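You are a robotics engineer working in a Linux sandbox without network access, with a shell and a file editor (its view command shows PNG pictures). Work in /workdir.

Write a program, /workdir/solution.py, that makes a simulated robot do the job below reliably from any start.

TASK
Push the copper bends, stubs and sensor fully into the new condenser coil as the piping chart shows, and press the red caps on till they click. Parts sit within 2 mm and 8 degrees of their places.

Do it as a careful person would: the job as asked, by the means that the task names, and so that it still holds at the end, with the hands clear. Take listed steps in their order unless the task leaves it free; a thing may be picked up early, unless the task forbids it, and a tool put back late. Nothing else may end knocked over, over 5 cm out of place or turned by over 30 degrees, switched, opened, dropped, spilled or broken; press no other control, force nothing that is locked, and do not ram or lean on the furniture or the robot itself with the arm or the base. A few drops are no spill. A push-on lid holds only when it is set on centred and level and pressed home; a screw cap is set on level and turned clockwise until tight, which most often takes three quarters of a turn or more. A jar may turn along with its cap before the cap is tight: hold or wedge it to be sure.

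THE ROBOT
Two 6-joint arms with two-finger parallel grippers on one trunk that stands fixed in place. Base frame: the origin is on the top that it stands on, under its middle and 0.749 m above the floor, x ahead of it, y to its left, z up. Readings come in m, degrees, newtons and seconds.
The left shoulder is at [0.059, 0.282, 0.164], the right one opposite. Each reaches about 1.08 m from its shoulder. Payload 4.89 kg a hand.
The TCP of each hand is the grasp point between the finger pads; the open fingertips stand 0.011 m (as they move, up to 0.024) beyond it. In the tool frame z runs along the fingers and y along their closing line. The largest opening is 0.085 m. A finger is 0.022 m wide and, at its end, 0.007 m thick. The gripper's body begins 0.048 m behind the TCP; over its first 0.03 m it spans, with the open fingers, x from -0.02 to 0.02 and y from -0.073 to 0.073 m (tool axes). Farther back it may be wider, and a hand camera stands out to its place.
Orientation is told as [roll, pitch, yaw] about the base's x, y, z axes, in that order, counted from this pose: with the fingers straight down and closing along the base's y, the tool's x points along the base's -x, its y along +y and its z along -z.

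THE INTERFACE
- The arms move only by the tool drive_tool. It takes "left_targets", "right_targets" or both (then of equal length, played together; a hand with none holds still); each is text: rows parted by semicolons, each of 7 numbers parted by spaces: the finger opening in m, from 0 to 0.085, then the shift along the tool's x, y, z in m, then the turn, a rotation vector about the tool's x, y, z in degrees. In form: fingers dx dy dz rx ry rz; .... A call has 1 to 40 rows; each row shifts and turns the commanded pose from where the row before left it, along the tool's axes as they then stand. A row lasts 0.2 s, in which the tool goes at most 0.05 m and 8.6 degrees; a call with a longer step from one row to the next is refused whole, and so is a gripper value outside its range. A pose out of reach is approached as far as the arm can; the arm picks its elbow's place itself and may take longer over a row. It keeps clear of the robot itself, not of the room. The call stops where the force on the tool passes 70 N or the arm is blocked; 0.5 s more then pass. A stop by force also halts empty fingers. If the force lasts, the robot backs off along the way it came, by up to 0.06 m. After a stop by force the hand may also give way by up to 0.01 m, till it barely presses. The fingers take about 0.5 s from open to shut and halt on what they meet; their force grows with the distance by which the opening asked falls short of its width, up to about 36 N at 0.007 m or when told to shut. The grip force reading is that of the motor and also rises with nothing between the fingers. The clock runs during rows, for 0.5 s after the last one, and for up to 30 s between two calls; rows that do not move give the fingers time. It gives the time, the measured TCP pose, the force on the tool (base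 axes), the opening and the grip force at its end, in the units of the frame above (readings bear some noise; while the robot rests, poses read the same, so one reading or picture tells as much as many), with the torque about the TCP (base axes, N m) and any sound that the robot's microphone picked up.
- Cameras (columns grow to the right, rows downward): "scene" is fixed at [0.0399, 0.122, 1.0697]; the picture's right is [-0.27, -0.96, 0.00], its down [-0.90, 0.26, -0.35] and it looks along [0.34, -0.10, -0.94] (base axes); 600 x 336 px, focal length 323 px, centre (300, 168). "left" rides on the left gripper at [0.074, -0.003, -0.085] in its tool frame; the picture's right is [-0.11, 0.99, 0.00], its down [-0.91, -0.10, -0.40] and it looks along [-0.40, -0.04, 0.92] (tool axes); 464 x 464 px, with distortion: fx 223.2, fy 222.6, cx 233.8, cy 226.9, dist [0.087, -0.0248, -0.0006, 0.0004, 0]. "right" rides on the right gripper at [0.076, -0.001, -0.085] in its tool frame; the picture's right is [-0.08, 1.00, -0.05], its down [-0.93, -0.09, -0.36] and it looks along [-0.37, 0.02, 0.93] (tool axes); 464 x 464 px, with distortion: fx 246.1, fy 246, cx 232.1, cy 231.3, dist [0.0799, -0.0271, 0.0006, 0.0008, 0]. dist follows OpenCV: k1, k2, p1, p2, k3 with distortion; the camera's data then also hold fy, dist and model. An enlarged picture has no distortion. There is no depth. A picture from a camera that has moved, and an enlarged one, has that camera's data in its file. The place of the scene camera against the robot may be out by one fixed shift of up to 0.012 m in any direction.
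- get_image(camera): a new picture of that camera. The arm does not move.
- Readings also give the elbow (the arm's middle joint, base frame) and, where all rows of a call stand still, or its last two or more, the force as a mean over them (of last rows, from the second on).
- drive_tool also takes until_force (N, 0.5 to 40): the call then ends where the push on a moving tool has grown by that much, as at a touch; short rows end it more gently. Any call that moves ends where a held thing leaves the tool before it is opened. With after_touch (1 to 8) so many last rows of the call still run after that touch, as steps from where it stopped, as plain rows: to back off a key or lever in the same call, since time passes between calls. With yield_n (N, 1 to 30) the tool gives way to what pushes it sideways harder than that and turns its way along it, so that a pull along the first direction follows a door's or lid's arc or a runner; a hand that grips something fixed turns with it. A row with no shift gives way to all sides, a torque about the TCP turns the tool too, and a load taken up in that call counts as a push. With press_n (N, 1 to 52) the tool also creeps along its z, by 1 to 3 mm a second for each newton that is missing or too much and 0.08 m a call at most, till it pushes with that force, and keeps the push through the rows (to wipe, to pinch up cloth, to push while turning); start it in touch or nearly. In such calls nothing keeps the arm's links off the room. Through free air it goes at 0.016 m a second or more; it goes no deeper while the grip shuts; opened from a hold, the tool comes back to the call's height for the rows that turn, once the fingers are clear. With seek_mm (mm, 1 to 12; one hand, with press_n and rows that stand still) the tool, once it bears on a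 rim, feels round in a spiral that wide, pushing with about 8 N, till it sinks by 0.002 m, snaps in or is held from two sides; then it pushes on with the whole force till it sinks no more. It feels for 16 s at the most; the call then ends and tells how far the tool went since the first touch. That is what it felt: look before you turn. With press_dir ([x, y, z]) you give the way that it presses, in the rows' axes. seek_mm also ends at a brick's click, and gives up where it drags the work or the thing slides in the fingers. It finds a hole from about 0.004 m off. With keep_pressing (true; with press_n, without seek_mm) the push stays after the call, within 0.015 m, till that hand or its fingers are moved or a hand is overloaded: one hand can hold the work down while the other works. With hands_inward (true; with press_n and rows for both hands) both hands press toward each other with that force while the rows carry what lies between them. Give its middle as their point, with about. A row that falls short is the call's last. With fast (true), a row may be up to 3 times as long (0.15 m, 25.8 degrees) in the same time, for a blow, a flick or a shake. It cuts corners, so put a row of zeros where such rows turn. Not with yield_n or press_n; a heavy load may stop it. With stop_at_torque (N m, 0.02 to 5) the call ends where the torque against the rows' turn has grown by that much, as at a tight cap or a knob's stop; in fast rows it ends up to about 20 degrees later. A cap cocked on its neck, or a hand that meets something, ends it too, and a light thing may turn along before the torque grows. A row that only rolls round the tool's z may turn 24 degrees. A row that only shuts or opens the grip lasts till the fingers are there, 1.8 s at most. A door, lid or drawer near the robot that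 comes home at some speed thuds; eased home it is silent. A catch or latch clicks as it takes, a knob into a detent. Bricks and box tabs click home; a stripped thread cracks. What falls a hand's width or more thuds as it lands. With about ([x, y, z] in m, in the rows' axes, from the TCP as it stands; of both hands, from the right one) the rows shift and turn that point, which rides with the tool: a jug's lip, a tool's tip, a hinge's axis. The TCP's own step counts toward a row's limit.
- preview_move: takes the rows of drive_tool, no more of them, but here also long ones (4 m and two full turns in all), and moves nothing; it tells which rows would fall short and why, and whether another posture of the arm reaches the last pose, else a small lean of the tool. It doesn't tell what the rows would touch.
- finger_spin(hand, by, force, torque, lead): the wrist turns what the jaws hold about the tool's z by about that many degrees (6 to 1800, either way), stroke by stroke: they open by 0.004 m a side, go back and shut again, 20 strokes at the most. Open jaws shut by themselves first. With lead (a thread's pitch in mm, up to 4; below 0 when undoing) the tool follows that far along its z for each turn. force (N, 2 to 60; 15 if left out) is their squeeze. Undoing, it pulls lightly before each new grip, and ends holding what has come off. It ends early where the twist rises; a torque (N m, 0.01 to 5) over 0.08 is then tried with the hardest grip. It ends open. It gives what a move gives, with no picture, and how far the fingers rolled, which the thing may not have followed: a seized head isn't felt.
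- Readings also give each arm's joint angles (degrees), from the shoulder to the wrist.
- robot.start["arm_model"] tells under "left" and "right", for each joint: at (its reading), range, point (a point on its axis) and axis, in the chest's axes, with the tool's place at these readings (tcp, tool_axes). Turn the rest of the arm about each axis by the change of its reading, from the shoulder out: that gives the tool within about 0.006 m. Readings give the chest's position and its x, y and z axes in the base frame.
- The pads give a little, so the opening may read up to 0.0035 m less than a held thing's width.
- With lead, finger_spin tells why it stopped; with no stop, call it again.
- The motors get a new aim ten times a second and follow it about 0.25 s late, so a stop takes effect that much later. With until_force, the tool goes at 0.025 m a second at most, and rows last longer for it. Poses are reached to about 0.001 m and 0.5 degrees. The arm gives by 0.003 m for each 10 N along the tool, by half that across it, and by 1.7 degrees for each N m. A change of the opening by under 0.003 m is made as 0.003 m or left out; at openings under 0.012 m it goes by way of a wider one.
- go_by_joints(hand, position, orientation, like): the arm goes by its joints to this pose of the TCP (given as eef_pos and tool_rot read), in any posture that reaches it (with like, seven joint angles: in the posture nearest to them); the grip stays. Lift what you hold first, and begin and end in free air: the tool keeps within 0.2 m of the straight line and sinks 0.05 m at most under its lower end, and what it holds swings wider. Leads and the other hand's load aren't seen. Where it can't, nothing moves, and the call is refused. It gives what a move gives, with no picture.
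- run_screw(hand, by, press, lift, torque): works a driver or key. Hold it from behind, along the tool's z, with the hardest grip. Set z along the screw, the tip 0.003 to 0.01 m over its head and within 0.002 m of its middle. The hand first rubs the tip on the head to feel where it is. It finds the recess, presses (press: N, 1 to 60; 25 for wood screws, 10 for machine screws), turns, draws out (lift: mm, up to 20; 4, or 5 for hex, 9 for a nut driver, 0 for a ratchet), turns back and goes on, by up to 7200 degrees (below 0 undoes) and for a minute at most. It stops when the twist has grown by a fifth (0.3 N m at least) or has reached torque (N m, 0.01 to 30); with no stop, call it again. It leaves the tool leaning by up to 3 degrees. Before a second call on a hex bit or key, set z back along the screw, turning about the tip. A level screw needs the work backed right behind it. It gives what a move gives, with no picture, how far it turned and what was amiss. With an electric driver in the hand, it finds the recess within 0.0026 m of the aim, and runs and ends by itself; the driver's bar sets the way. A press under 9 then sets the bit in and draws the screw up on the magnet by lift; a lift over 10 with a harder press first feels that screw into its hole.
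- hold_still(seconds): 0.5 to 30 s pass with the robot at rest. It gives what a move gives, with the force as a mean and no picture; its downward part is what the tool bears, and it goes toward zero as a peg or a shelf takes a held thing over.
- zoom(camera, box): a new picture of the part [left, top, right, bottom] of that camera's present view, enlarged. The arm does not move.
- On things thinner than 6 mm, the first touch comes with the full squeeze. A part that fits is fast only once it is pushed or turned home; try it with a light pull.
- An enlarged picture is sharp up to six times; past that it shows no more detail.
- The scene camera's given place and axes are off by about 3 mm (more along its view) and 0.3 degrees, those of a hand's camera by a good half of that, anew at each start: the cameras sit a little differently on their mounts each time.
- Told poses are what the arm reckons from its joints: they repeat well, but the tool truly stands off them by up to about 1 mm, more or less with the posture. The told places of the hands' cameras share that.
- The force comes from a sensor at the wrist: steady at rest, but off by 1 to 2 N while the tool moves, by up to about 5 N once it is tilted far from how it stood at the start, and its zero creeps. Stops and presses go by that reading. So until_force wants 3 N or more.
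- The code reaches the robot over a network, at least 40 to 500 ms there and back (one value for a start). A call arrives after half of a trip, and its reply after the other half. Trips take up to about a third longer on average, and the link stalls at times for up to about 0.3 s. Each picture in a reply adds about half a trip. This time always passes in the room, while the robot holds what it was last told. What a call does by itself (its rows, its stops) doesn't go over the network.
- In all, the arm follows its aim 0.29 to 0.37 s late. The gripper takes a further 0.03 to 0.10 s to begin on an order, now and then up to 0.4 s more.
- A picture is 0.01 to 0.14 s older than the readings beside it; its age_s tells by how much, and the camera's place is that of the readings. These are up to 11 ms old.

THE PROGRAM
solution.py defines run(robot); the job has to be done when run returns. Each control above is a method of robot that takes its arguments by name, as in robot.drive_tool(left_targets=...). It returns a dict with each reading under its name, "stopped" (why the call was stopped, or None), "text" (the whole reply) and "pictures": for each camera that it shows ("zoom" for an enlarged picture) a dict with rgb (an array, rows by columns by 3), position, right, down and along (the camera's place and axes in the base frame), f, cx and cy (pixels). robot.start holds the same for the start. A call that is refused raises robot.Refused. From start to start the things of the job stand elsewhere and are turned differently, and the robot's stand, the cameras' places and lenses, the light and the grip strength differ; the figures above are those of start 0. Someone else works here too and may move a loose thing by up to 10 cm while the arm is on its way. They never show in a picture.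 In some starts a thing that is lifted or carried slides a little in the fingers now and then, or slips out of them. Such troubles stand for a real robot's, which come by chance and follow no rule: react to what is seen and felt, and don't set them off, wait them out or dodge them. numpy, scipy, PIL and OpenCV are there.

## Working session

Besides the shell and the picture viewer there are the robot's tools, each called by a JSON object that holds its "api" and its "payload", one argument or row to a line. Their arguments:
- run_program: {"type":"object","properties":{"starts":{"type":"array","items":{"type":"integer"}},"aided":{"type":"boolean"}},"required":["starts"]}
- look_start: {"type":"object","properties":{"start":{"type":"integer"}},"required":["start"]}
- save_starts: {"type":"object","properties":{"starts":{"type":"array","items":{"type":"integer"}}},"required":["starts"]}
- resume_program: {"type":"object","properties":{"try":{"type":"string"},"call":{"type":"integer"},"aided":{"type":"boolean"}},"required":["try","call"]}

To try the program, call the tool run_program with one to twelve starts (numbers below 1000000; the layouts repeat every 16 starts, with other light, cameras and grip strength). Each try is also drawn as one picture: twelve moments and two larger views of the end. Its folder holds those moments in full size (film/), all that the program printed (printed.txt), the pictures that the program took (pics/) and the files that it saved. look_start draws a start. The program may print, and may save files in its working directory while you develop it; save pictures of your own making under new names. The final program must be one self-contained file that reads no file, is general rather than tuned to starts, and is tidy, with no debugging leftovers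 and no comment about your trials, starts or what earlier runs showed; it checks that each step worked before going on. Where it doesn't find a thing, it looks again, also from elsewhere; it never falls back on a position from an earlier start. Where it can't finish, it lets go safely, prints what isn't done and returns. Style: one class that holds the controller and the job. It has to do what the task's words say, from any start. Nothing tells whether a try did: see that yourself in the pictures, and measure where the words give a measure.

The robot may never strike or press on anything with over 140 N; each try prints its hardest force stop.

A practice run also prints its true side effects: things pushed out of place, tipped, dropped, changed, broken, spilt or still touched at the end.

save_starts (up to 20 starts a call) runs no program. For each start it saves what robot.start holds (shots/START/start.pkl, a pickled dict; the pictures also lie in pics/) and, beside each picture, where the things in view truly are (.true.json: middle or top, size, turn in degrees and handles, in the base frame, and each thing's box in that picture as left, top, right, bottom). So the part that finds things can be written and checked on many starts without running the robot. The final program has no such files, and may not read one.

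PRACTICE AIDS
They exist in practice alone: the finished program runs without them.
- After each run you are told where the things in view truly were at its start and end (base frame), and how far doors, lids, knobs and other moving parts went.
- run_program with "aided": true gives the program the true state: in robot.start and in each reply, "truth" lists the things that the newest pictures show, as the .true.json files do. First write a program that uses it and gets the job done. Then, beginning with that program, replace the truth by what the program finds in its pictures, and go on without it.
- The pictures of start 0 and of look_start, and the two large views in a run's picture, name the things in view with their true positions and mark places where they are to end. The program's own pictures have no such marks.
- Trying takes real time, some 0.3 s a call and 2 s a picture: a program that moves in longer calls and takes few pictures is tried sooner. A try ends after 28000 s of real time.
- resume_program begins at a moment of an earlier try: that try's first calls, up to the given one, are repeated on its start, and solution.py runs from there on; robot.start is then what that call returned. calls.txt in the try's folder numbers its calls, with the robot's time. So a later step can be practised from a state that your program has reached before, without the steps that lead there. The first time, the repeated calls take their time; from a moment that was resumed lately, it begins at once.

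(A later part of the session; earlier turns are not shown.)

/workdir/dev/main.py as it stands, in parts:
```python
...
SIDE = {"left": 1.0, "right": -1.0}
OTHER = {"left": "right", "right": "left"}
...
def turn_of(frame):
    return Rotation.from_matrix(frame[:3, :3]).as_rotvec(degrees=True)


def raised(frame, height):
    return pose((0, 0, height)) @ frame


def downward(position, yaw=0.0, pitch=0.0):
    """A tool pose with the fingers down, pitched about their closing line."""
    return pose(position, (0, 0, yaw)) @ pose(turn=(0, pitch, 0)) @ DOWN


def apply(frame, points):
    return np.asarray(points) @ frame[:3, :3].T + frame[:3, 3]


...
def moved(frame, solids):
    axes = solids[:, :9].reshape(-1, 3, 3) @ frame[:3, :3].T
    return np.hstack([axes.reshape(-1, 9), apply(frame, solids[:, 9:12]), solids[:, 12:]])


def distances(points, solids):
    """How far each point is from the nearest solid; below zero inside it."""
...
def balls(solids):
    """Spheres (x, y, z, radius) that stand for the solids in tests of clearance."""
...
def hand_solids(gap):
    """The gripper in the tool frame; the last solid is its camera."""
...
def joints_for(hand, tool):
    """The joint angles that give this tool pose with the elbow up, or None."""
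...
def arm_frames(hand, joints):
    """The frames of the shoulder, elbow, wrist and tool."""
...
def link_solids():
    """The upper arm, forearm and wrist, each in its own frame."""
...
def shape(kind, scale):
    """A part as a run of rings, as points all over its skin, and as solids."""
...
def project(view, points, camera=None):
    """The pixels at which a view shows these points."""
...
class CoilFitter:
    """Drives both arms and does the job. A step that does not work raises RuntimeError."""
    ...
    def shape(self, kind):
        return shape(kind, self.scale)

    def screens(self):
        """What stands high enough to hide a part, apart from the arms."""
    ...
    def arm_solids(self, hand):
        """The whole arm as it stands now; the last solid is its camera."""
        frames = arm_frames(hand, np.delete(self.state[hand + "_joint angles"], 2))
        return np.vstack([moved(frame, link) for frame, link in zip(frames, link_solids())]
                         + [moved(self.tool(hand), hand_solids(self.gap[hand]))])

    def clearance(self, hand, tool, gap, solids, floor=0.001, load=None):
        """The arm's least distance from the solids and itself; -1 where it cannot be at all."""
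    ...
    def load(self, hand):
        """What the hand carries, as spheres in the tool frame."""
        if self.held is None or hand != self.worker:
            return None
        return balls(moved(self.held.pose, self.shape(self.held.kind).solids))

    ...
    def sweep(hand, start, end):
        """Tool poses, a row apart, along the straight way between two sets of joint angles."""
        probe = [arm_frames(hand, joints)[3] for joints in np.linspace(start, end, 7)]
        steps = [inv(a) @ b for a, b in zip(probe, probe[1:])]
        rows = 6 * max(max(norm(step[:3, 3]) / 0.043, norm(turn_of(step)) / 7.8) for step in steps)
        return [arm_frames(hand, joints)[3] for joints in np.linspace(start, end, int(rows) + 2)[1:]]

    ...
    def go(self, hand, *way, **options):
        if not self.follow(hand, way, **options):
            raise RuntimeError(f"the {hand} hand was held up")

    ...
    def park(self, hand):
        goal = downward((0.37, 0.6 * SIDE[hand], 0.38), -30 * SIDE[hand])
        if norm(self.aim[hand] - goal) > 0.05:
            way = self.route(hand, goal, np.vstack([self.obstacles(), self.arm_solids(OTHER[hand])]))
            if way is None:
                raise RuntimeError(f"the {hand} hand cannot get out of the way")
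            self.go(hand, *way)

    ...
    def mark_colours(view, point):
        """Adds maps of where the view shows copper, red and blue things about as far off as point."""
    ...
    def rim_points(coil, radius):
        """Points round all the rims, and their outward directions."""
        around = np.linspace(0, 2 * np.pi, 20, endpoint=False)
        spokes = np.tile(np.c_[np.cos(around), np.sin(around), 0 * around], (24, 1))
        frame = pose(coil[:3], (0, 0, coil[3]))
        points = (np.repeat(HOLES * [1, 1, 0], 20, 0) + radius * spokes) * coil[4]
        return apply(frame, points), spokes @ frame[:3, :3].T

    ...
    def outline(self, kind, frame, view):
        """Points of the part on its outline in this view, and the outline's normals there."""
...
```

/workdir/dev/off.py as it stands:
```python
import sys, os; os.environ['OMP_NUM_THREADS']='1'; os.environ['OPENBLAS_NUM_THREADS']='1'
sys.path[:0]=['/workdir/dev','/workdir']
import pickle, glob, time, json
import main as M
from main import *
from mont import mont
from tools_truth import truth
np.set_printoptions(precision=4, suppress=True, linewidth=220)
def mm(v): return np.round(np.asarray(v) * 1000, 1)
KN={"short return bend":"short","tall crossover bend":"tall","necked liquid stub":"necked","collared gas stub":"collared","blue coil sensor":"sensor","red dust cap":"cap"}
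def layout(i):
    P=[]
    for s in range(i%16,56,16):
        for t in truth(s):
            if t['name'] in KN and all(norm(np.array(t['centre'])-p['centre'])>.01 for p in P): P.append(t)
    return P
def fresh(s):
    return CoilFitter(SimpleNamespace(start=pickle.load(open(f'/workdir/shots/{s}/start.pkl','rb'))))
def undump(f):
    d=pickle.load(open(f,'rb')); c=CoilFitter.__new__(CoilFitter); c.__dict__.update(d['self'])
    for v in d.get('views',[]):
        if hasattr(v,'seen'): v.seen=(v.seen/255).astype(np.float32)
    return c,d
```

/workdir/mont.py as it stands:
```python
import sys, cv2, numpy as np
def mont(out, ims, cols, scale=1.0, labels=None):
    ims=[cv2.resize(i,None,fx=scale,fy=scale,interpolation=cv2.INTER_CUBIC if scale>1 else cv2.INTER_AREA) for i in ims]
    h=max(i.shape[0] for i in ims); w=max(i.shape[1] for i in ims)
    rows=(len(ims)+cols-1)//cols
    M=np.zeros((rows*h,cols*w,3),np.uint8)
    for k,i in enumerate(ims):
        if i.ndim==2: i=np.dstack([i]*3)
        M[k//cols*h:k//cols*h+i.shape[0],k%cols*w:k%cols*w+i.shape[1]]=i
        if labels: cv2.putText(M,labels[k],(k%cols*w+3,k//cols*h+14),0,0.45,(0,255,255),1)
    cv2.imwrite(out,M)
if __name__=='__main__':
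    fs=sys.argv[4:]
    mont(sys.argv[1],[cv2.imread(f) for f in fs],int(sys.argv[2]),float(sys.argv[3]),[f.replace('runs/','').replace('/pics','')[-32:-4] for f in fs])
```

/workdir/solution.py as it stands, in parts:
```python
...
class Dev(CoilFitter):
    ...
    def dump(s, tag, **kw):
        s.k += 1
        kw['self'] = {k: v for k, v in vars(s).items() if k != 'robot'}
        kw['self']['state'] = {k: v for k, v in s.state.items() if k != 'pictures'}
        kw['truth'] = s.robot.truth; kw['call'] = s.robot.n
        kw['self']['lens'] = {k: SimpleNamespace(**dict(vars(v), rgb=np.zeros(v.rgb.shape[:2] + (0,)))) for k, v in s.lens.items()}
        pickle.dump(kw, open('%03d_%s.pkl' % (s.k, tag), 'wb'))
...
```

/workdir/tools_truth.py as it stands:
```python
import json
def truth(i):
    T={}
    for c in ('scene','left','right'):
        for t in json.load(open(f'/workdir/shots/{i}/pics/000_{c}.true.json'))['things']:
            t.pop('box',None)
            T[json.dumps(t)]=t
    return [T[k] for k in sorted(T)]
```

```bash
cd /workdir/runs && for s in 1 2 4; do grep -E "^coil" 012_start$s/log.txt | cut -c1-130; awk '/^HANDLE/{n++} n==1' 012_start$s/log.txt | head -12 | cut -c1-150; done
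```

```text
coil [ 0.362  -0.0326  0.0918  4.6977  0.962 ] [-0.   0.  -0.1] [-0.0011  0.0026  0.0675] None
coil [ 0.3621 -0.0318  0.0915  4.8464  0.9635] [ 0.2 -1.  -0.6] [-0.2109  0.0674 -0.0292] None
coil [ 0.3621 -0.0318  0.0909  4.852   0.9636] [ 0.2 -1.2 -0.1] [-0.2077  0.0632 -0.0269] 0.09088571608492266
coil [ 0.362  -0.0307  0.088   4.8212  0.963 ] [-0.4 -3.  -1.9] [-0.1785 -0.0595 -0.1247] None
coil [ 0.362  -0.0307  0.0904  4.8178  0.9628] [-0.3 -1.9 -3.9] [-0.1858 -0.0654 -0.1155] 0.09038571608492266
HANDLE short [313.2 388.8  16.5] call 71 t 110.3 cpu 11
  fit 8 2 q 0.95 short at [312.5 387.6  17.3] tilt 0.6 ERR [-0.5  0.6 -0.7] truetilt 0 dyaw -0.5
  pick left w 11.6 cost -1.1 tooltilt 1 room 24.8 q [-24. -24. 156. 133.  91.   9.] call 75
  picked 11.7 t 138.8
  held 9 q 0.86 foot moved [-0.8  0.5  3.9] [-0.4 -0.7 -0.3] short at [444.1  17.1 205.9] tilt 0.7 ERR [-0.9  1.1 -6.1] truetilt 1 dyaw -0.4
  insert front 1-back 1 tooltilt 1 room 17.9 call 86
  feel [ 0.1  0.4 -4.3] [-1.9, 1.5, 5.9]
  INSERT FAILED
  held 10 q 0.85 foot moved [-0.2  0.   0. ] [ 0.  -0.  -0.1] short at [442.7  16.8 205.4] tilt 0.8 ERR [-0.3  0.8 -5.6] truetilt 0 dyaw -0.3
  insert front 1-back 1 tooltilt 1 room 17.9 call 94
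  feel [ 0.1 -0.1 -4.2] [-1.0, 0.8, 6.4]
  INSERT FAILED
coil [ 0.3544 -0.0309  0.0919  2.8034  0.9845] [-0.   0.  -0.1] [-0.0018  0.0214  0.0557] None
coil [ 0.3548 -0.0325  0.0909  2.9159  0.9851] [-0.2 -0.1 -0.1] [ 0.028  -0.1996 -0.0277] None
coil [ 0.3548 -0.0325  0.0896  2.9131  0.9851] [-0.1 -0.6  1.1] [ 0.0257 -0.1999 -0.0252] 0.08958571608492266
coil [ 0.3548 -0.0325  0.0873  2.8091  0.9855] [-0.9 -2.  -1.2] [ 0.0062 -0.1486  0.1954] None
coil [ 0.3548 -0.0325  0.0898  2.8009  0.9856] [-0.9 -0.8 -3.3] [ 0.0128 -0.1493  0.1972] 0.08978571608492267
HANDLE short [361.6 353.2  14.1] call 71 t 116.5 cpu 11
  fit 8 2 q 0.96 short at [360.6 353.7  14. ] tilt 0.2 ERR [-0.4 -0.3 -1. ] truetilt 0 dyaw 0.7
  pick left w 11.8 cost -1.1 tooltilt 0 room 5.3 q [-13. -11. 150. 139.  90. -25.] call 75
  picked 11.9 t 143.0
  held 9 q 0.86 foot moved [-0.3  1.   5.2] [-0.7 -0.1  0.3] short at [437.1  12.7 201.6] tilt 0.9 ERR [-0.9  0.7 -5.4] truetilt 0 dyaw -0.5
  insert front 1-back 1 tooltilt 1 room 19.2 call 86
  feel [ 0.4  0.1 -5.3] [-1.0, 3.8, 3.7]
  INSERT FAILED
  held 10 q 0.85 foot moved [ 0.1 -0.   0.2] [ 0.  -0.1 -0. ] short at [437.2  12.  201.7] tilt 1.0 ERR [-0.8  0.  -5.3] truetilt 1 dyaw -0.4
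  insert front 1-back 1 tooltilt 1 room 19.4 call 94
  feel [ 0.3 -0.  -5.3] [-0.9, 4.2, 4.4]
  INSERT FAILED
coil [ 0.2886  0.0153  0.0867 -4.8492  0.966 ] [-0.   0.1 -0.3] [ 0.0036  0.0558 -0.0165] None
coil [ 0.289   0.015   0.0855 -4.7162  0.9678] [ 1.  -0.4 -0.5] [-0.1771 -0.1531 -0.1396] None
coil [ 0.289   0.015   0.0855 -4.7171  0.9678] [ 1.  -0.4 -0.5] [-0.1828 -0.1484 -0.1345] 0.08548571608492267
coil [ 0.2885  0.015   0.0838 -4.8517  0.9679] [-2.4 -1.1 -0.6] [-0.0868 -0.0456  0.1609] None
coil [ 0.2885  0.0149  0.0855 -4.8471  0.9679] [-2.3 -0.4 -2. ] [-0.0931 -0.053   0.1462] 0.08548571608492267
HANDLE short [340.  389.6  11.2] call 72 t 101.3 cpu 11
  fit 8 2 q 0.94 short at [339.9 390.2  10.8] tilt 0.6 ERR [-0.1  0.2 -1.2] truetilt 0 dyaw -0.9
  pick left w 11.6 cost -1.0 tooltilt 1 room 4.5 q [-22. -15. 153. 138.  91. -79.] call 76
  picked 12.2 t 131.6
  held 9 q 0.88 foot moved [-0.6  0.2 -0.4] [ 0.2 -0.5  0.2] short at [377.1  47.2 203.5] tilt 0.6 ERR [ 0.1  0.2 -0.5] truetilt 1 dyaw 0.1
  insert front 1-back 1 tooltilt 0 room 14.0 call 87
  feel [ 0.5  0.  -3.9] [0.3, -0.1, 0.6]
  INSERT FAILED
  held 10 q 0.88 foot moved [-0.2 -0.   0.3] [ 0.2 -0.5  0.1] short at [376.4  47.2 203.3] tilt 1.3 ERR [-0.6  0.2 -0.7] truetilt 1 dyaw -0.1
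  insert front 1-back 1 tooltilt 1 room 14.1 call 95
  feel [ 0.3  0.1 -4.2] [-0.8, 0.3, 6.0]
  INSERT FAILED
```

```bash
cd /workdir/runs && grep -A6 -E "^HANDLE (necked|collared|sensor)" 012_start4/log.txt | grep -E "held|feel|picked" | head -16 | cut -c1-150; cd ..; cat > dev/show.py <<'E'
"""show.py pkl... : views with the fitted outline and masks"""
from off import *
def remask(c,d):
    r=d['result']; p=apply(r.pose,c.shape(r.kind).middle)
    for v in d['views']: c.mark_colours(v,p)
def panels(c,d,r=None,masks=True,size=300):
    r=r or d['result']; out=[]
    for v in d['views']:
        im=v.rgb[...,::-1].copy()
        pts=project(v,apply(r.pose,c.outline(r.kind,r.pose,v)[0]))
        for q in pts[::2]: cv2.circle(im,tuple(int(x) for x in q),1,(0,255,0),-1)
        out.append(im)
        if masks:
            m=np.dstack([v.masks['blue'],v.masks['copper'],v.masks['red']])*200+(1-v.seen[...,None])*55
            out.append(m.astype(np.uint8))
    return [cv2.resize(i,(size,size),interpolation=cv2.INTER_AREA) for i in out]
if __name__=='__main__':
    ims=[];lab=[]
    for a in sys.argv[1:]:
        run,s,k=a.split(':'); f=glob.glob(f'/workdir/runs/{int(run):03d}_start{s}/{int(k):03d}_*.pkl')[0]
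        c,d=undump(f); remask(c,d); P=panels(c,d)[:4]; ims+=P; lab+=[a+' %s %.2f'%(d['result'].kind,d['result'].quality)]*len(P)
    mont('/workdir/pics/a.png',ims,4,labels=lab)
E
cd dev; grep -m2 -B1 "sensor is not seen" ../runs/012_start8/log.txt | head -1 | cut -c1-150; grep -B1 "cap is not seen" ../runs/012_start2/log.txt | head -1| cut -c1-150; python3 show.py 12:1:9 12:2:9 12:4:9
```

```text
  picked 6.1 t 2384.5
  held 137 q 0.88 foot moved [-0.1  0.  -0.2] [-0.  -0.6  0. ] necked at [378.5  49.1 200.6] tilt 15.5 ERR [-0.5  0.1 -0.4] truetilt 15
  feel [ 0.7 -0.2  0.2] [-1.1, 0.3, -0.8]
  picked 11.5 t 2422.2
  held 139 q 0.88 foot moved [ 0.   0.2 -0.8] [-0.2  0.4  0. ] collared at [376.7  48.1 196.1] tilt 0.6 ERR [-0.3  0.1  0.1] truetilt 0
  feel [ 0.3 -0.5 -0. ] [0.4, 0.2, 0.2]
  picked 12.2 t 2467.9
  held 141 q 0.92 foot moved [-0.6 -0.4 -0.1] [ 0.4 -0.6 -0. ] collared at [371.4 -33.  195. ] tilt 1.0 ERR [ 0.4 -0.   0. ] truetilt 1
  feel [ 0.1 -0.4  0. ] [0.1, 0.3, -1.0]
  picked 6.1 t 2517.0
  held 143 q 0.93 foot moved [-0.5  0.2 -0. ] [-0.1 -0.5 -0. ] necked at [372.3 -34.6 199.7] tilt 15.6 ERR [-0.7  0.4 -0.3] truetilt 16
  feel [ 0.3 -0.2  0.2] [-0.1, -0.9, -2.2]
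  picked 11.2 t 2571.4
  held 148 q 0.74 foot moved [-0.3  0.2 -0.6] [0.2 0.4 0. ] sensor at [370.2 -31.5 202.9] tilt 0.3 ERR [ 0.2 -0.5  0.9] truetilt 1
  feel [ 0.1  0.6 -8.1] [0.3, 1.1, -1.8]
  picked 11.2 t 2652.7
  held 85 q 0.44 foot moved [ 0.2 -0.3 -2.3] [ 0.1  1.1 -0. ] sensor at [ 426.4 -105.2  208.9] tilt 1.3 ERR [ 0.4 -0.2  1.9] truetilt 2
  held 120 q 0.44 foot moved [-0.   0.  -0.5] [ -0.  -20.4   0. ] cap at [434.9   9.6 214.7] tilt 35.2 ERR [-3.1 -2.4 -0.3] truetilt 15
```

View /workdir/pics/a.png

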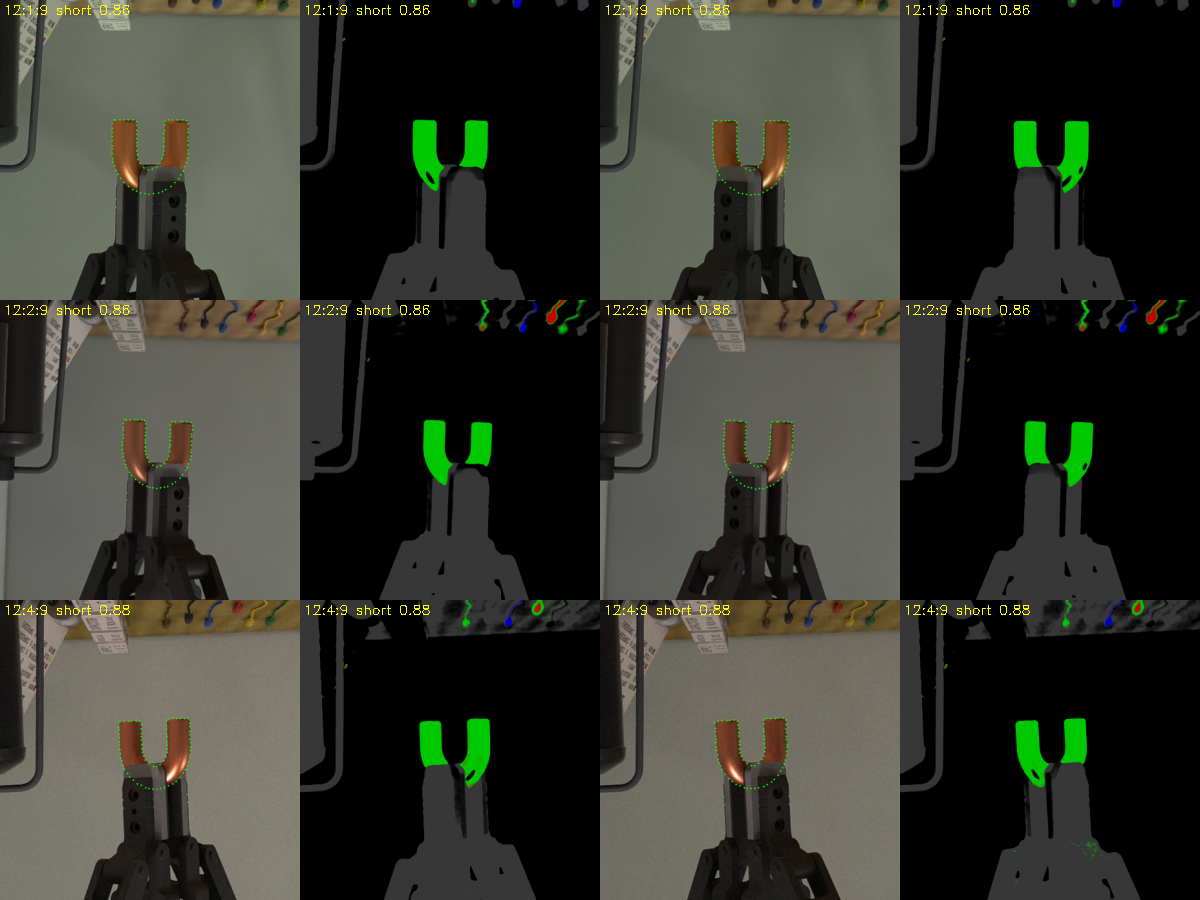

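```bash
cd /workdir/runs && grep -A16 -E "^HANDLE (sensor)" 012_start4/log.txt | head -18 | cut -c1-150; grep -h -A1 "^  insert" 012_start4/log.txt | grep -v "^--" | paste - - | cut -c1-130 | awk 'NR%12==1'; for s in 1 2 5 6 7 8 12; do echo -n "$s: "; grep -h -A1 "^  insert" 012_start$s/log.txt | grep feel | sed 's/\[ */[/' | awk '{gsub(/\]/," ");printf "%s ", $4}' | cut -c1-150; echo; done
```

```text
HANDLE sensor [318.6 602.6   3.1] call 1424 t 2542.3 cpu 61
  fit 144 2 q 0.38 sensor at [309.  614.   -0.9] tilt 89.7
  fit 145 3 q 0.36 sensor at [313.4 606.8   0.3] tilt 90.9
SETBACK no sensor is there on a closer look call 1430 t 2553.8 ['handle', 'handle', 'examine']
HANDLE sensor [ 358.7 -136.2   17.6] call 1432 t 2556.6 cpu 61
  fit 147 2 q 0.79 sensor at [ 359.  -134.3   13.7] tilt 0.4 ERR [ 0.   0.7 -0.3] truetilt 0
  pick right w 11.0 cost -0.4 tooltilt 0 room 13.1 q [ 25.   5. 135. 141.  90.  11.] call 1436
  picked 11.2 t 2571.4
  held 148 q 0.74 foot moved [-0.3  0.2 -0.6] [0.2 0.4 0. ] sensor at [370.2 -31.5 202.9] tilt 0.3 ERR [ 0.2 -0.5  0.9] truetilt 1
  insert the well tooltilt 0 room 8.0 call 1447
  feel [ 0.1  0.6 -8.1] [0.3, 1.1, -1.8]
  INSERT FAILED
  held 149 q 0.74 foot moved [0.  0.2 0.1] [ 0.  -0.5 -0. ] sensor at [370.6 -32.6 203.1] tilt 0.3 ERR [-0.4 -0.6  1.1] truetilt 1
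  insert the well tooltilt 0 room 8.1 call 1455
  feel [ 0.5  0.7 -7.4] [-0.3, 0.5, -2.0]
  INSERT FAILED
  held 150 q 0.72 foot moved [-0.1 -0.2 -0. ] [0.4 0.4 0. ] sensor at [369.8 -32.9 202.2] tilt 0.6 ERR [-0.2  0.1  0.2] truetilt 1
  insert the well tooltilt 1 room 8.1 call 1463
  insert front 1-back 1 tooltilt 0 room 14.0 call 87	  feel [ 0.5  0.  -3.9] [0.3, -0.1, 0.6]
  insert front 1-back 1 tooltilt 1 room 13.7 call 243	  feel [ 0.3 -0.3 -4.2] [-0.2, 0.3, 0.3]
  insert front 1-back 1 tooltilt 0 room 14.7 call 399	  feel [ 0.3 -0.1 -3.9] [0.4, 0.1, 0.3]
  insert front 1-back 1 tooltilt 0 room 13.4 call 555	  feel [ 0.5  0.6 -4. ] [0.2, 0.3, -0.1]
  insert front 1-back 1 tooltilt 0 room 14.3 call 711	  feel [-0.  -0.  -3.9] [-0.6, 0.1, 0.2]
  insert front 1-back 1 tooltilt 0 room 13.1 call 867	  feel [ 0.1 -0.2 -3.8] [-0.2, 0.5, -0.1]
  insert front 1-back 1 tooltilt 1 room 13.3 call 1023	  feel [ 0.8 -0.  -3.8] [-0.3, 0.3, 0.0]
  insert front 1-back 1 tooltilt 0 room 13.5 call 1179	  feel [ 0.6  0.1 -4. ] [0.2, -0.3, 0.1]
  insert back 6 tooltilt 16 room 19.5 call 1335	  feel [ 0.7 -0.2  0.2] [-1.1, 0.3, -0.8]
  insert the well tooltilt 1 room 8.3 call 1541	  feel [ 0.2  0.2 -7.8] [-0.1, 0.9, -1.8]
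  insert the well tooltilt 1 room 8.2 call 1697	  feel [ 0.6  0.8 -8.2] [0.2, 0.9, -2.1]
1: -4.3 -4.2 -4. -4. -4.1 -4. -3.9 -3.7 -4.2 -1.4 0. -0.4 0. -0.2 -4.4 -4. -0.7 -1.6 -0. 0.5 0.6 0.7 -0.2 0.1 

2: -5.3 -5.3 2.5 3.7 6. 4.4 -5.2 1.7 -5. -4.9 -4.9 -5. -5.1 -4.4 -5.1 -5.2 1.9 -0.1 0.2 -0.2 -0.3 -4.3 -4. -4.4 -4.1 -4.7 -4.2 -5.2 -4.7 -4.6 -4.7 -4.3 -

5: 0.1 0.2 0.5 7.4 0.8 0.8 4.6 0.3 0.1 0.4 0.7 1.1 14.7 15.8 15.1 15.1 

6: 0.5 0.1 0.5 0.2 -0.6 -0.2 -0.5 -0.2 -0.7 -0.3 0.5 0.3 -0.1 -0.1 17.1 

7: 0.2 0.2 0.1 0.3 -1.5 -1.5 -2.5 -4.3 0.1 0.5 0.5 0.2 0.4 0.2 14.9 

8: -0.4 0.7 7. -0.8 -0.6 -2.1 -0.4 0.1 0.5 -1. -2.3 -0.3 1.9 

12: 0.2 0.1 0.2 0.1 0.1 -0.7 -1.9 0. 0.1 0.5 0.6 0.6 0.2 0.2 17.5 2.2 2.2 
```

```bash
cd /workdir/dev && python3 - <<'E'
from off import *
ims=[]
for s in (4,11,9):
    c,d=undump(f'../runs/012_start{s}/001_coil.pkl')
    for v in d['views']:
        im=v.rgb[...,::-1].copy()
        for q in project(v,c.rim_points(d['coil'],.008)[0])[::2]: cv2.circle(im,tuple(int(x) for x in q),0,(0,255,0),-1)
        ims.append(im)
mont('../pics/a.png',ims,3,0.9)
E
```

```text
(no output)
```

View /workdir/pics/a.png

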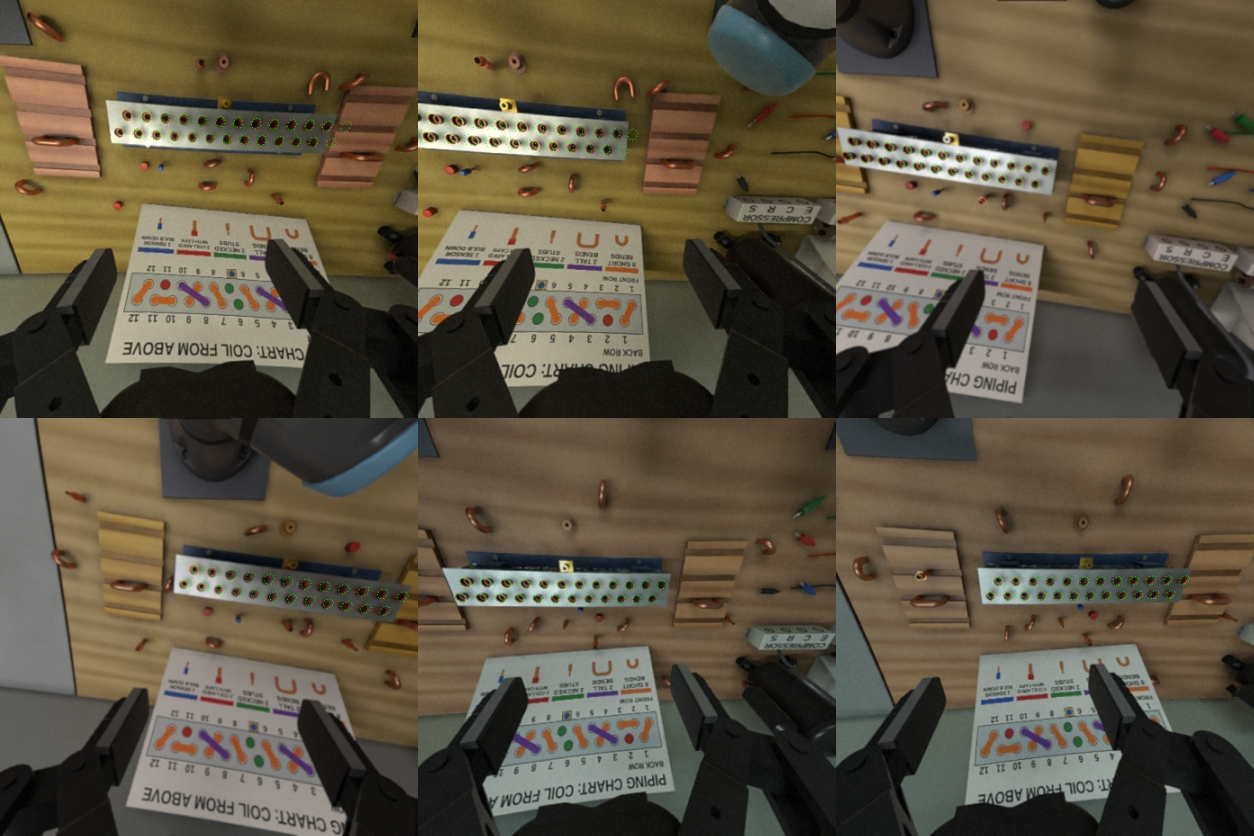

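```bash
cd /workdir && cat > dev/x2.py <<'E'

def run(robot):
    import pickle, re
    d = CoilFitter(robot); rng = np.random.default_rng(int(abs(robot.start['right_eef_pos'][0]) * 1e4)); out = []
    for hand in SIDE:
        x, y, z = d.aim[hand][:3, 3]
        d.go(hand, raised(d.aim[hand], max(0.38 - z, 0)), downward((min(x, 0.45), y, 0.38)))
    for hand in SIDE: d.park(hand)
    def prev(hand, way):
        poses = [d.aim[hand]] + way
        rows = [inv(a) @ b for a, b in zip(poses, poses[1:])]
        text = "; ".join(" ".join(f"{v:.6f}" for v in (0.025, *c[:3, 3], *turn_of(c))) for c in rows)
        try: return robot.preview_move(**{hand + '_targets': text})['text']
        except robot.Refused as e: return 'REFUSED ' + str(e)
    while len(out) < 330:
        hand = 'right' if len(out) % 2 else 'left'; mode = len(out) % 3
        if mode < 2:
            a, r = rng.uniform(-1.6, 1.6), rng.uniform(0.11, 0.24)
            p = (0.06 + r * math.cos(a), SIDE[hand] * 0.42 + r * math.sin(a), rng.uniform(0.02, 0.07)); tilt = rng.choice([0, 15, 30, 45])
        else:
            p = (rng.uniform(0.12, 0.45), -SIDE[hand] * rng.uniform(-0.1, 0.4), rng.uniform(0.02, 0.4)); tilt = rng.choice([0, 0, 20, 40])
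        goal = downward(p, rng.uniform(-180, 180), tilt * rng.choice([-1, 1]))
        q, q0 = joints_for(hand, goal), joints_for(hand, d.aim[hand])
        if q is None: continue
        room = d.clearance(hand, goal, 0.025, np.vstack([d.screens()[:5], d.arm_solids(OTHER[hand])]), -1)
        if room < -0.012 or (room > 0.05 and q[2] < 154): continue
        mid = downward((0.42, SIDE[hand] * (0.42 if mode < 2 else 0.15), 0.25)); mid[:3, :3] = goal[:3, :3]
        qm = joints_for(hand, mid)
        if qm is None: continue
        way = d.sweep(hand, q0, qm)[::-3][::-1] + d.sweep(hand, qm, q)[::-2][::-1]
        if len(way) > 40: continue
        out.append((hand, way, prev(hand, way)))
    pickle.dump((out, {k: v for k, v in d.state.items() if k != 'pictures'}), open('prev.pkl', 'wb'))
E
cat dev/main.py dev/x2.py > solution.py
```

```text
(no output)
```

{"api": "run_program", "payload": {
  "starts": [0,1],
  "aided": true
}}

```text
start 0: the program ran to its end; ended at 58 s after 334 calls; force stops 0; side effects: none; picture: runs/013_start0/film.png
truly, at the start (base frame, m): short return bend middle [0.48, 0.374, 0.01], turned -121.0 degrees; short return bend middle [0.541, 0.283, 0.01], turned 82.0 degrees; short return bend middle [0.413, 0.41, 0.01], turned 75.0 degrees; short return bend middle [0.439, -0.16, 0.01], turned -117.0 degrees; short return bend middle [0.436, -0.428, 0.01], turned -75.0 degrees; short return bend middle [0.197, -0.427, 0.01], turned 73.0 degrees; short return bend middle [0.482, -0.335, 0.01], turned 116.0 degrees; tall crossover bend middle [0.374, 0.302, 0.026], turned -93.0 degrees; collared gas stub middle [0.444, 0.158, 0.017], turned -113.0 degrees; tall crossover bend middle [0.353, -0.319, 0.026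], turned -92.0 degrees; collared gas stub middle [0.343, -0.43, 0.017], turned -91.0 degrees; blue coil sensor middle [0.379, 0.061, 0.012], turned 63.0 degrees; red dust cap middle [0.239, -0.09, 0.0], turned -61.0 degrees; red dust cap middle [0.446, -0.279, 0.0], turned 8.0 degrees; piping chart middle [0.584, -0.048, 0.122], turned -93.0 degrees; black test plug middle [0.39, 0.512, -0.002], turned 100.0 degrees
truly, at the end (base frame, m): short return bend middle [0.48, 0.374, 0.01], turned -121.0 degrees; short return bend middle [0.541, 0.283, 0.01], turned 82.0 degrees; short return bend middle [0.413, 0.41, 0.01], turned 75.0 degrees; short return bend middle [0.439, -0.16, 0.01], turned -117.0 degrees; short return bend middle [0.436, -0.428, 0.01], turned -75.0 degrees; short return bend middle [0.197, -0.427, 0.01], turned 73.0 degrees; short return bend middle [0.482, -0.335, 0.01], turned 116.0 degrees; tall crossover bend middle [0.374, 0.302, 0.026], turned -93.0 degrees; collared gas stub middle [0.444, 0.158, 0.017], turned -113.0 degrees; tall crossover bend middle [0.353, -0.319, 0.026], turned -92.0 degrees; necked liquid stub middle [0.365, -0.396, 0.014], turned -8.0 degrees; collared gas stub middle [0.343, -0.43, 0.017], turned -91.0 degrees; blue coil sensor middle [0.379, 0.061, 0.012], turned 63.0 degrees; red dust cap middle [0.239, -0.09, 0.0], turned -61.0 degrees; red dust cap middle [0.446, -0.279, 0.0], turned 8.0 degrees; blue test plug middle [0.281, 0.6, -0.002], turned 52.0 degrees

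start 1: the program ran to its end; ended at 72 s after 334 calls; force stops 0; side effects: none; picture: runs/013_start1/film.png
truly, at the start (base frame, m): short return bend middle [0.618, 0.343, 0.018], turned -126.0 degrees; short return bend middle [0.228, 0.119, 0.018], turned -139.0 degrees; short return bend middle [0.313, 0.387, 0.018], turned -147.0 degrees; short return bend middle [0.214, 0.259, 0.018], turned 117.0 degrees; short return bend middle [0.291, -0.227, 0.018], turned 114.0 degrees; short return bend middle [0.443, -0.431, 0.018], turned -47.0 degrees; short return bend middle [0.584, -0.284, 0.018], turned 115.0 degrees; short return bend middle [0.658, -0.35, 0.018], turned 78.0 degrees; tall crossover bend middle [0.38, 0.276, 0.033], turned -85.0 degrees; necked liquid stub middle [0.431, 0.052, 0.021], turned 1.0 degrees; collared gas stub middle [0.545, 0.274, 0.024], turned 130.0 degrees; tall crossover bend middle [0.431, -0.332, 0.033], turned -85.0 degrees; necked liquid stub middle [0.617, -0.374, 0.021], turned -52.0 degrees; collared gas stub middle [0.464, -0.055, 0.024], turned -107.0 degrees; blue coil sensor middle [0.29, 0.019, 0.02], turned 51.0 degrees; red dust cap middle [0.296, -0.116, 0.008], turned 91.0 degrees
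truly, at the end (base frame, m): short return bend middle [0.618, 0.343, 0.018], turned -126.0 degrees; short return bend middle [0.313, 0.387, 0.018], turned -147.0 degrees; short return bend middle [0.291, -0.227, 0.018], turned 114.0 degrees; short return bend middle [0.443, -0.431, 0.018], turned -47.0 degrees; short return bend middle [0.584, -0.284, 0.018], turned 115.0 degrees; short return bend middle [0.658, -0.35, 0.018], turned 78.0 degrees; tall crossover bend middle [0.38, 0.276, 0.033], turned -85.0 degrees; necked liquid stub middle [0.431, 0.052, 0.021], turned 1.0 degrees; collared gas stub middle [0.545, 0.274, 0.024], turned 130.0 degrees; tall crossover bend middle [0.431, -0.332, 0.033], turned -85.0 degrees; necked liquid stub middle [0.617, -0.374, 0.021], turned -52.0 degrees; collared gas stub middle [0.464, -0.055, 0.024], turned -107.0 degrees; blue coil sensor middle [0.29, 0.019, 0.02], turned 51.0 degrees; red dust cap middle [0.296, -0.116, 0.008], turned 91.0 degrees; red dust cap middle [0.457, 0.083, 0.008], turned -62.0 degrees; blue test plug middle [0.349, 0.513, 0.006], turned 65.0 degrees
```

```bash
cd /workdir/dev && python3 - <<'E'
from off import *
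out,st=pickle.load(open(sorted(glob.glob('../runs/013_*/prev.pkl'))[0],'rb'))
for h,w,t in out[:7]: print(h,len(w),t[:400].replace('\n',' | '))
E
```

```text
left 10 every row is in reach
right 8 right hand would fall short: row 8 (row 8: the arm would meet the robot's body; short by 0.022 m and 1.0 degrees; no clear posture reaches the last pose from here; it does with the tool turned by [-7.0, 12.0, 5.0] degrees about the base axes)
left 11 every row is in reach
right 8 every row is in reach
left 9 every row is in reach
right 13 every row is in reach
left 29 every row is in reach
```

```bash
cd /workdir/dev && cat > t2.py <<'E'
from off import *
import re, collections
c=fresh(0); S=[]
for f in sorted(glob.glob('../runs/013_*/prev.pkl')):
    out,st=pickle.load(open(f,'rb')); c.state=st
    for h,w,t in out:
        tool=w[-1]; q=joints_for(h,tool); sh,el,wr,_=arm_frames(h,q); L=link_solids(); H=hand_solids(0.025); sc=c.screens()
        A={'fore':moved(el,L[1]),'w1':moved(wr,L[2][:1]),'w2':moved(wr,L[2][1:]),'body':moved(tool,H[-3:-2]),'cam':moved(tool,H[-1:]),'box':moved(tool,H[-2:-1]),'fing':moved(tool,H[:-3])}
        B={'base':sc[3:5][[h=='right',h=='left']],'sh':moved(sh,L[0][:1]),'up':moved(sh,L[0][1:]),'fore':moved(el,L[1]),'foot':sc[:2],'mast':sc[2:3],'other':c.arm_solids(OTHER[h])}
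        D={}
        for a in A:
            b_=balls(A[a])
            for b in B:
                if (a,b) in (('fore','fore'),('fore','up'),('w1','fore'),('w2','fore')): continue
                D[a,b]=(distances(b_[:,:3],B[b])-b_[:,3]).min()
        m=re.search(r'row \d+: ([^;)]*)',t); why=m.group(1) if m else t[:30]
        m=re.search(r'short by ([\d.]+)',t)
        S.append((why,D,q,float(m.group(1)) if m else 0,t,len(w),tool,h))
print(collections.Counter(s[0] for s in S))
ok=[s for s in S if s[0].startswith('every')]
M={k:min(s[1][k] for s in ok) for k in S[0][1]}
print({k:float(mm(v)) for k,v in M.items() if v<.09}, 'max elbow',max(s[2][2] for s in ok))
cnt=collections.Counter(); top={}
for s in S:
    if s[0].startswith('every'): continue
    ex=[k for k in M if s[1][k]<min(M[k],.08)]
    if len(ex)==1: cnt[ex[0]]+=1; top.setdefault(ex[0],[]).append(float(mm(s[1][ex[0]])))
    if not ex:
        ks=sorted(M,key=lambda k:s[1][k]-min(M[k],.05))[:2]; print(s[0][-12:],np.round(s[2]),s[3],[(k,float(mm(s[1][k]))) for k in ks],re.findall(r'short: ([^(]*)',s[4]),s[5])
for k in top: print(k,len(top[k]),sorted(top[k])[-4:])
E
python3 t2.py | cut -c1-900
```

```text
Counter({'every row is in reach': 518, "the arm would meet the robot's body": 102, 'the arm would meet the other arm': 40})
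{('fore', 'base'): 27.1, ('fore', 'sh'): 33.1, ('fore', 'mast'): 75.7, ('w1', 'base'): 28.4, ('w1', 'sh'): 33.1, ('w1', 'up'): 27.4, ('w1', 'foot'): 61.7, ('w1', 'mast'): 4.5, ('w1', 'other'): -1.7, ('w2', 'base'): 68.7, ('w2', 'sh'): 18.5, ('w2', 'up'): 5.9, ('w2', 'foot'): 53.4, ('w2', 'mast'): -1.5, ('w2', 'other'): -9.5, ('body', 'base'): 59.0, ('body', 'sh'): 30.9, ('body', 'up'): 41.5, ('body', 'fore'): 40.1, ('body', 'foot'): 19.4, ('body', 'mast'): -7.8, ('body', 'other'): -8.3, ('cam', 'base'): 19.1, ('cam', 'sh'): -3.9, ('cam', 'up'): 13.4, ('cam', 'fore'): 10.5, ('cam', 'foot'): -7.3, ('cam', 'mast'): 5.8, ('cam', 'other'): -11.0, ('box', 'base'): 31.6, ('box', 'sh'): 10.8, ('box', 'up'): 22.7, ('box', 'fore'): 34.2, ('box', 'foot'): 2.1, ('box', 'mast'): 32.7, ('box', 'other'): 2.9, ('fing', 'base'): 21.1, ('fing', 'sh'): 24.8, ('fing', 'up'): 30.8, ('fing', 'fore'): 60.6, ('
he other arm [ 62.  34.  75. 109.  90. -87.] 0.006 [(('box', 'other'), 10.9), (('fing', 'other'), 23.3)] ['row 13 '] 13
he other arm [ 67.   0.  87.  87.  90. 128.] 0.04 [(('cam', 'other'), -5.1), (('body', 'other'), 9.8)] ['row 10 '] 10
robot's body [-84. -41. 159. 118.  90.  95.] 0.004 [(('w1', 'base'), 29.6), (('fore', 'base'), 28.3)] ['row 14 '] 14
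robot's body [-23. -10. 148.  93. 100. -10.] 0.004 [(('fing', 'base'), 33.7), (('cam', 'up'), 29.7)] ['row 7 '] 7
robot's body [-32. -28. 157. 108. 112. 135.] 0.008 [(('fing', 'sh'), 30.8), (('fing', 'base'), 29.7)] ['row 13 '] 13
he other arm [ 64.  21.  90. 111.  90.  59.] 0.023 [(('fing', 'other'), 7.8), (('w2', 'other'), 12.9)] ['row 11 '] 11
he other arm [ 71.   8. 104. 144. 115.  33.] 0.025 [(('fing', 'other'), 6.7), (('w2', 'other'), 0.1)] ['row 11 '] 11
he other arm [  65.   15.   85.  100.   90. -112.] 0.033 [(('body', 'other'), -5.0), (('fing', 'other'), 5.8)] ['row 13 '] 13
robot's body [  6. -33. 159. 126.  90.  22.] 0.005 [(('w1', 'base'), 28.7), (('fore', 'base'), 27.3)] ['row 6 '] 6
he other arm [57. 28. 84. 80. 65. 35.] 0.004 [(('body', 'fore'), 59.4), (('fing', 'other'), 25.7)] ['row 11 '] 11
he other arm [ 64.  18.  75.  92.  90. 149.] 0.024 [(('w2', 'other'), -8.9), (('w1', 'other'), 2.0)] ['row 11 '] 11
robot's body [-114.  -36.  159.  123.   90.  -42.] 0.005 [(('w1', 'base'), 29.4), (('fore', 'base'), 28.1)] ['row 12 '] 12
he other arm [ 66.  41.  45.  86.  90. -64.] 0.034 [(('fing', 'other'), 10.6), (('w2', 'other'), 7.2)] ['row 13 '] 13
he other arm [ 78.   7.  97.  81. 124. -53.] 0.018 [(('body', 'fore'), 49.5), (('cam', 'fore'), 20.1)] ['row 8, 9 '] 9
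robot's body [ 36. -36. 158. 122.  90. -10.] 0.016 [(('cam', 'up'), 15.0), (('w1', 'base'), 35.0)] ['row 8 '] 8
he other arm [65. 38. 46. 85. 90.  3.] 0.03 [(('w2', 'other'), 2.9), (('w1', 'other'), 16.1)] ['row 12 '] 12
he other arm [ 63.  40.  60. 100.  90. 109.] 0.012 [(('fing', 'other'), 4.0), (('w1', 'other'), 20.9)] ['row 13 '] 13
he other arm [ 67.  44.  38.  82.  90. -20.] 0.06 [(('w2', 'other'), -4.9), (('w1', 'other'), 7.5)] ['row 13 '] 13
he other arm [ 69.   3. 100. 103.  90. 128.] 0.028 [(('body', 'other'), -3.0), (('w2', 'other'), 2.9)] ['row 11 '] 11
he other arm [66. 36. 35. 71. 90. 19.] 0.023 [(('cam', 'other'), 1.5), (('w1', 'other'), 12.1)] ['row 12 '] 12
robot's body [ 73.  -6. 151. 106. 114. 153.] 0.017 [(('fing', 'base'), 24.8), (('body', 'fore'), 58.0)] ['row 13 '] 13
he other arm [ 65.  27.  79. 146.  82.  -9.] 0.019 [(('fing', 'other'), 11.1), (('w2', 'other'), 5.2)] ['row 15 '] 15
he other arm [ 74.  35. 102. 150. 128.  69.] 0.014 [(('fing', 'other'), 3.1), (('body', 'fore'), 45.7)] ['row 12 '] 12
he other arm [ 61.  37.  65. 101.  90. -40.] 0.009 [(('fing', 'other'), 22.1), (('body', 'fore'), 67.3)] ['row 12 '] 12
he other arm [ 65.  21.  90. 111.  90.  77.] 0.022 [(('fing', 'other'), 7.2), (('cam', 'other'), -4.6)] ['row 11 '] 11
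he other arm [ 62.  12.  89. 102. 110. -89.] 0.009 [(('body', 'fore'), 60.9), (('body', 'other'), 18.4)] ['row 10 '] 10
he other arm [ 64.  10.  85.  96. 110. -90.] 0.021 [(('body', 'other'), -7.0), (('w2', 'other'), -2.3)] ['row 10 '] 10
robot's body [  5. -19. 155. 106. 125. 135.] 0.021 [(('fing', 'base'), 25.9), (('body', 'fore'), 48.0)] ['row 12 '] 12
he other arm [ 58.  12. 112. 158.  68. 152.] 0.009 [(('fing', 'other'), 9.7), (('cam', 'other'), 5.1)] ['row 13 '] 13
robot's body [ 52.  -4. 157. 123. 126. 134.] 0.016 [(('body', 'fore'), 47.6), (('box', 'fore'), 44.2)] ['row 12 '] 12
he other arm [ 64.  13. 117. 166.  71. -24.] 0.009 [(('box', 'other'), 13.6), (('fing', 'other'), 16.2)] ['row 12 '] 12
robot's body [-118.  -45.  159.  114.   90.   67.] 0.005 [(('w1', 'base'), 30.0), (('fore', 'base'), 28.6)] ['row 17 '] 17
robot's body [-120.  -34.  159.  126.   90.  147.] 0.006 [(('w1', 'base'), 29.4), (('fore', 'base'), 28.1)] ['row 27 '] 27
he other arm [67. 46. 22. 68. 90. 77.] 0.025 [(('w2', 'other'), -9.2), (('w1', 'other'), 6.6)] ['row 13 '] 13
robot's body [-114.  -48.  159.  111.   90.  -43.] 0.005 [(('cam', 'sh'), -1.9), (('w1', 'base'), 31.1)] ['row 12 '] 12
he other arm [  70.   11.  100.  111.   90. -145.] 0.016 [(('body', 'other'), -4.1), (('w2', 'other'), -2.9)] ['row 30, 31, 32 '] 32
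robot's body [ 20. -28. 159. 131.  90.  90.] 0.005 [(('w2', 'up'), 6.2), (('w1', 'base'), 28.9)] ['row 10 '] 10
robot's body [ 72. -32. 159. 115. 118. 113.] 0.003 [(('w1', 'base'), 32.2), (('fore', 'base'), 30.9)] ['row 11 '] 11
he other arm [ 63.   7.  93. 100.  90.  28.] 0.008 [(('body', 'other'), 9.5), (('w2', 'other'), 11.5)] ['row 10 '] 10
robot's body [ -1.  -6. 157. 120. 124. -43.] 0.013 [(('cam', 'fore'), 18.8), (('body', 'fore'), 49.1)] ['row 7 '] 7
he other arm [ 66.  44.  36.  80.  90. 101.] 0.031 [(('w2', 'other'), 9.6), (('body', 'fore'), 67.3)] ['row 13 '] 13
he other arm [ 62.  26.  88. 115.  90. 140.] 0.024 [(('cam', 'other'), -9.0), (('body', 'fore'), 67.3)] ['row 11 '] 11
he other arm [ 66.  22.  56.  59.  97. -20.] 0.031 [(('body', 'other'), -7.9), (('w2', 'other'), -0.7)] ['row 10 '] 10
he other arm [63. 36. 74. 72. 76. 17.] 0.04 [(('box', 'other'), 11.9), (('body', 'other'), 2.7)] ['row 11 '] 11
('cam', 'up') 10 [10.1, 10.8, 12.1, 12.5]
('fing', 'other') 4 [-8.2, -1.6, -0.4, 0.2]
('cam', 'base') 1 [7.9]
('body', 'other') 1 [-11.6]
('w1', 'other') 2 [-5.0, -3.4]
('fing', 'sh') 2 [18.6, 23.1]
('fing', 'base') 7 [15.5, 16.8, 19.5, 19.6]
('w2', 'other') 1 [-9.6]
('box', 'other') 1 [-2.6]
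```

```bash
cd /workdir/dev && for s in 1 2 4 5 6 7 8 12; do grep -E "^  fit.* cap .*ERR" ../runs/012_start$s/log.txt | head -2 | sed "s/^/$s/" | cut -c1-110; done; f(){ grep -E "^  fit.* cap .*ERR" ../runs/012_start$1/log.txt | head -1 | awk '{print $2}'; }; python3 show.py 12:4:$(f 4) 12:6:$(f 6) 12:7:$(f 7) 12:8:85
```

```text
2  fit 105 2 q 0.81 cap at [ 251.7 -309.1    4.8] tilt 0.2 ERR [-0.3 -0.1 -0.2] truetilt 0
2  fit 107 2 q 0.86 cap at [280.1 369.    4.9] tilt 0.8 ERR [ 0.1  0.  -0.1] truetilt 0
4  fit 190 2 q 0.44 cap at [ 358.9 -171.6    9. ] tilt 90.2 ERR [-0.1  0.4  7. ] truetilt 0
4  fit 191 3 q 0.40 cap at [ 358.8 -171.6    8.9] tilt 90.3 ERR [-0.2  0.4  6.9] truetilt 0
5  fit 97 2 q 0.58 cap at [252.2 -31.9  16.2] tilt 89.6 ERR [0.2 1.1 7.2] truetilt 0
5  fit 98 3 q 0.47 cap at [251.9 -33.6  17.7] tilt 89.6 ERR [-0.1 -0.6  8.7] truetilt 0
6  fit 44 2 q 0.44 cap at [475.5   8.4   9.6] tilt 89.7 ERR [0.5 0.4 7.6] truetilt 0
6  fit 45 3 q 0.42 cap at [475.    7.8   7.6] tilt 90.3 ERR [-0.  -0.2  5.6] truetilt 0
7  fit 75 2 q 0.45 cap at [485.4 115.9  10.3] tilt 90.0 ERR [ 1.4 -0.1  4.3] truetilt 0
7  fit 76 3 q 0.37 cap at [485.6 115.2  14.7] tilt 90.2 ERR [ 1.6 -0.8  8.7] truetilt 0
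8  fit 115 2 q 0.48 cap at [437.8  14.4  15.4] tilt 87.9 ERR [-1.2 -2.6  7.4] truetilt 0
8  fit 116 3 q 0.44 cap at [437.5  16.2  13.9] tilt 88.8 ERR [-1.5 -0.8  5.9] truetilt 0
12  fit 40 2 q 0.79 cap at [ 453.  -100.5   -0.4] tilt 0.7 ERR [ 0.  -0.5 -0.4] truetilt 0
12  fit 42 2 q 0.51 cap at [ 434.9 -210.6    2.2] tilt 90.4 ERR [-0.1 -1.6  2.2] truetilt 0
```

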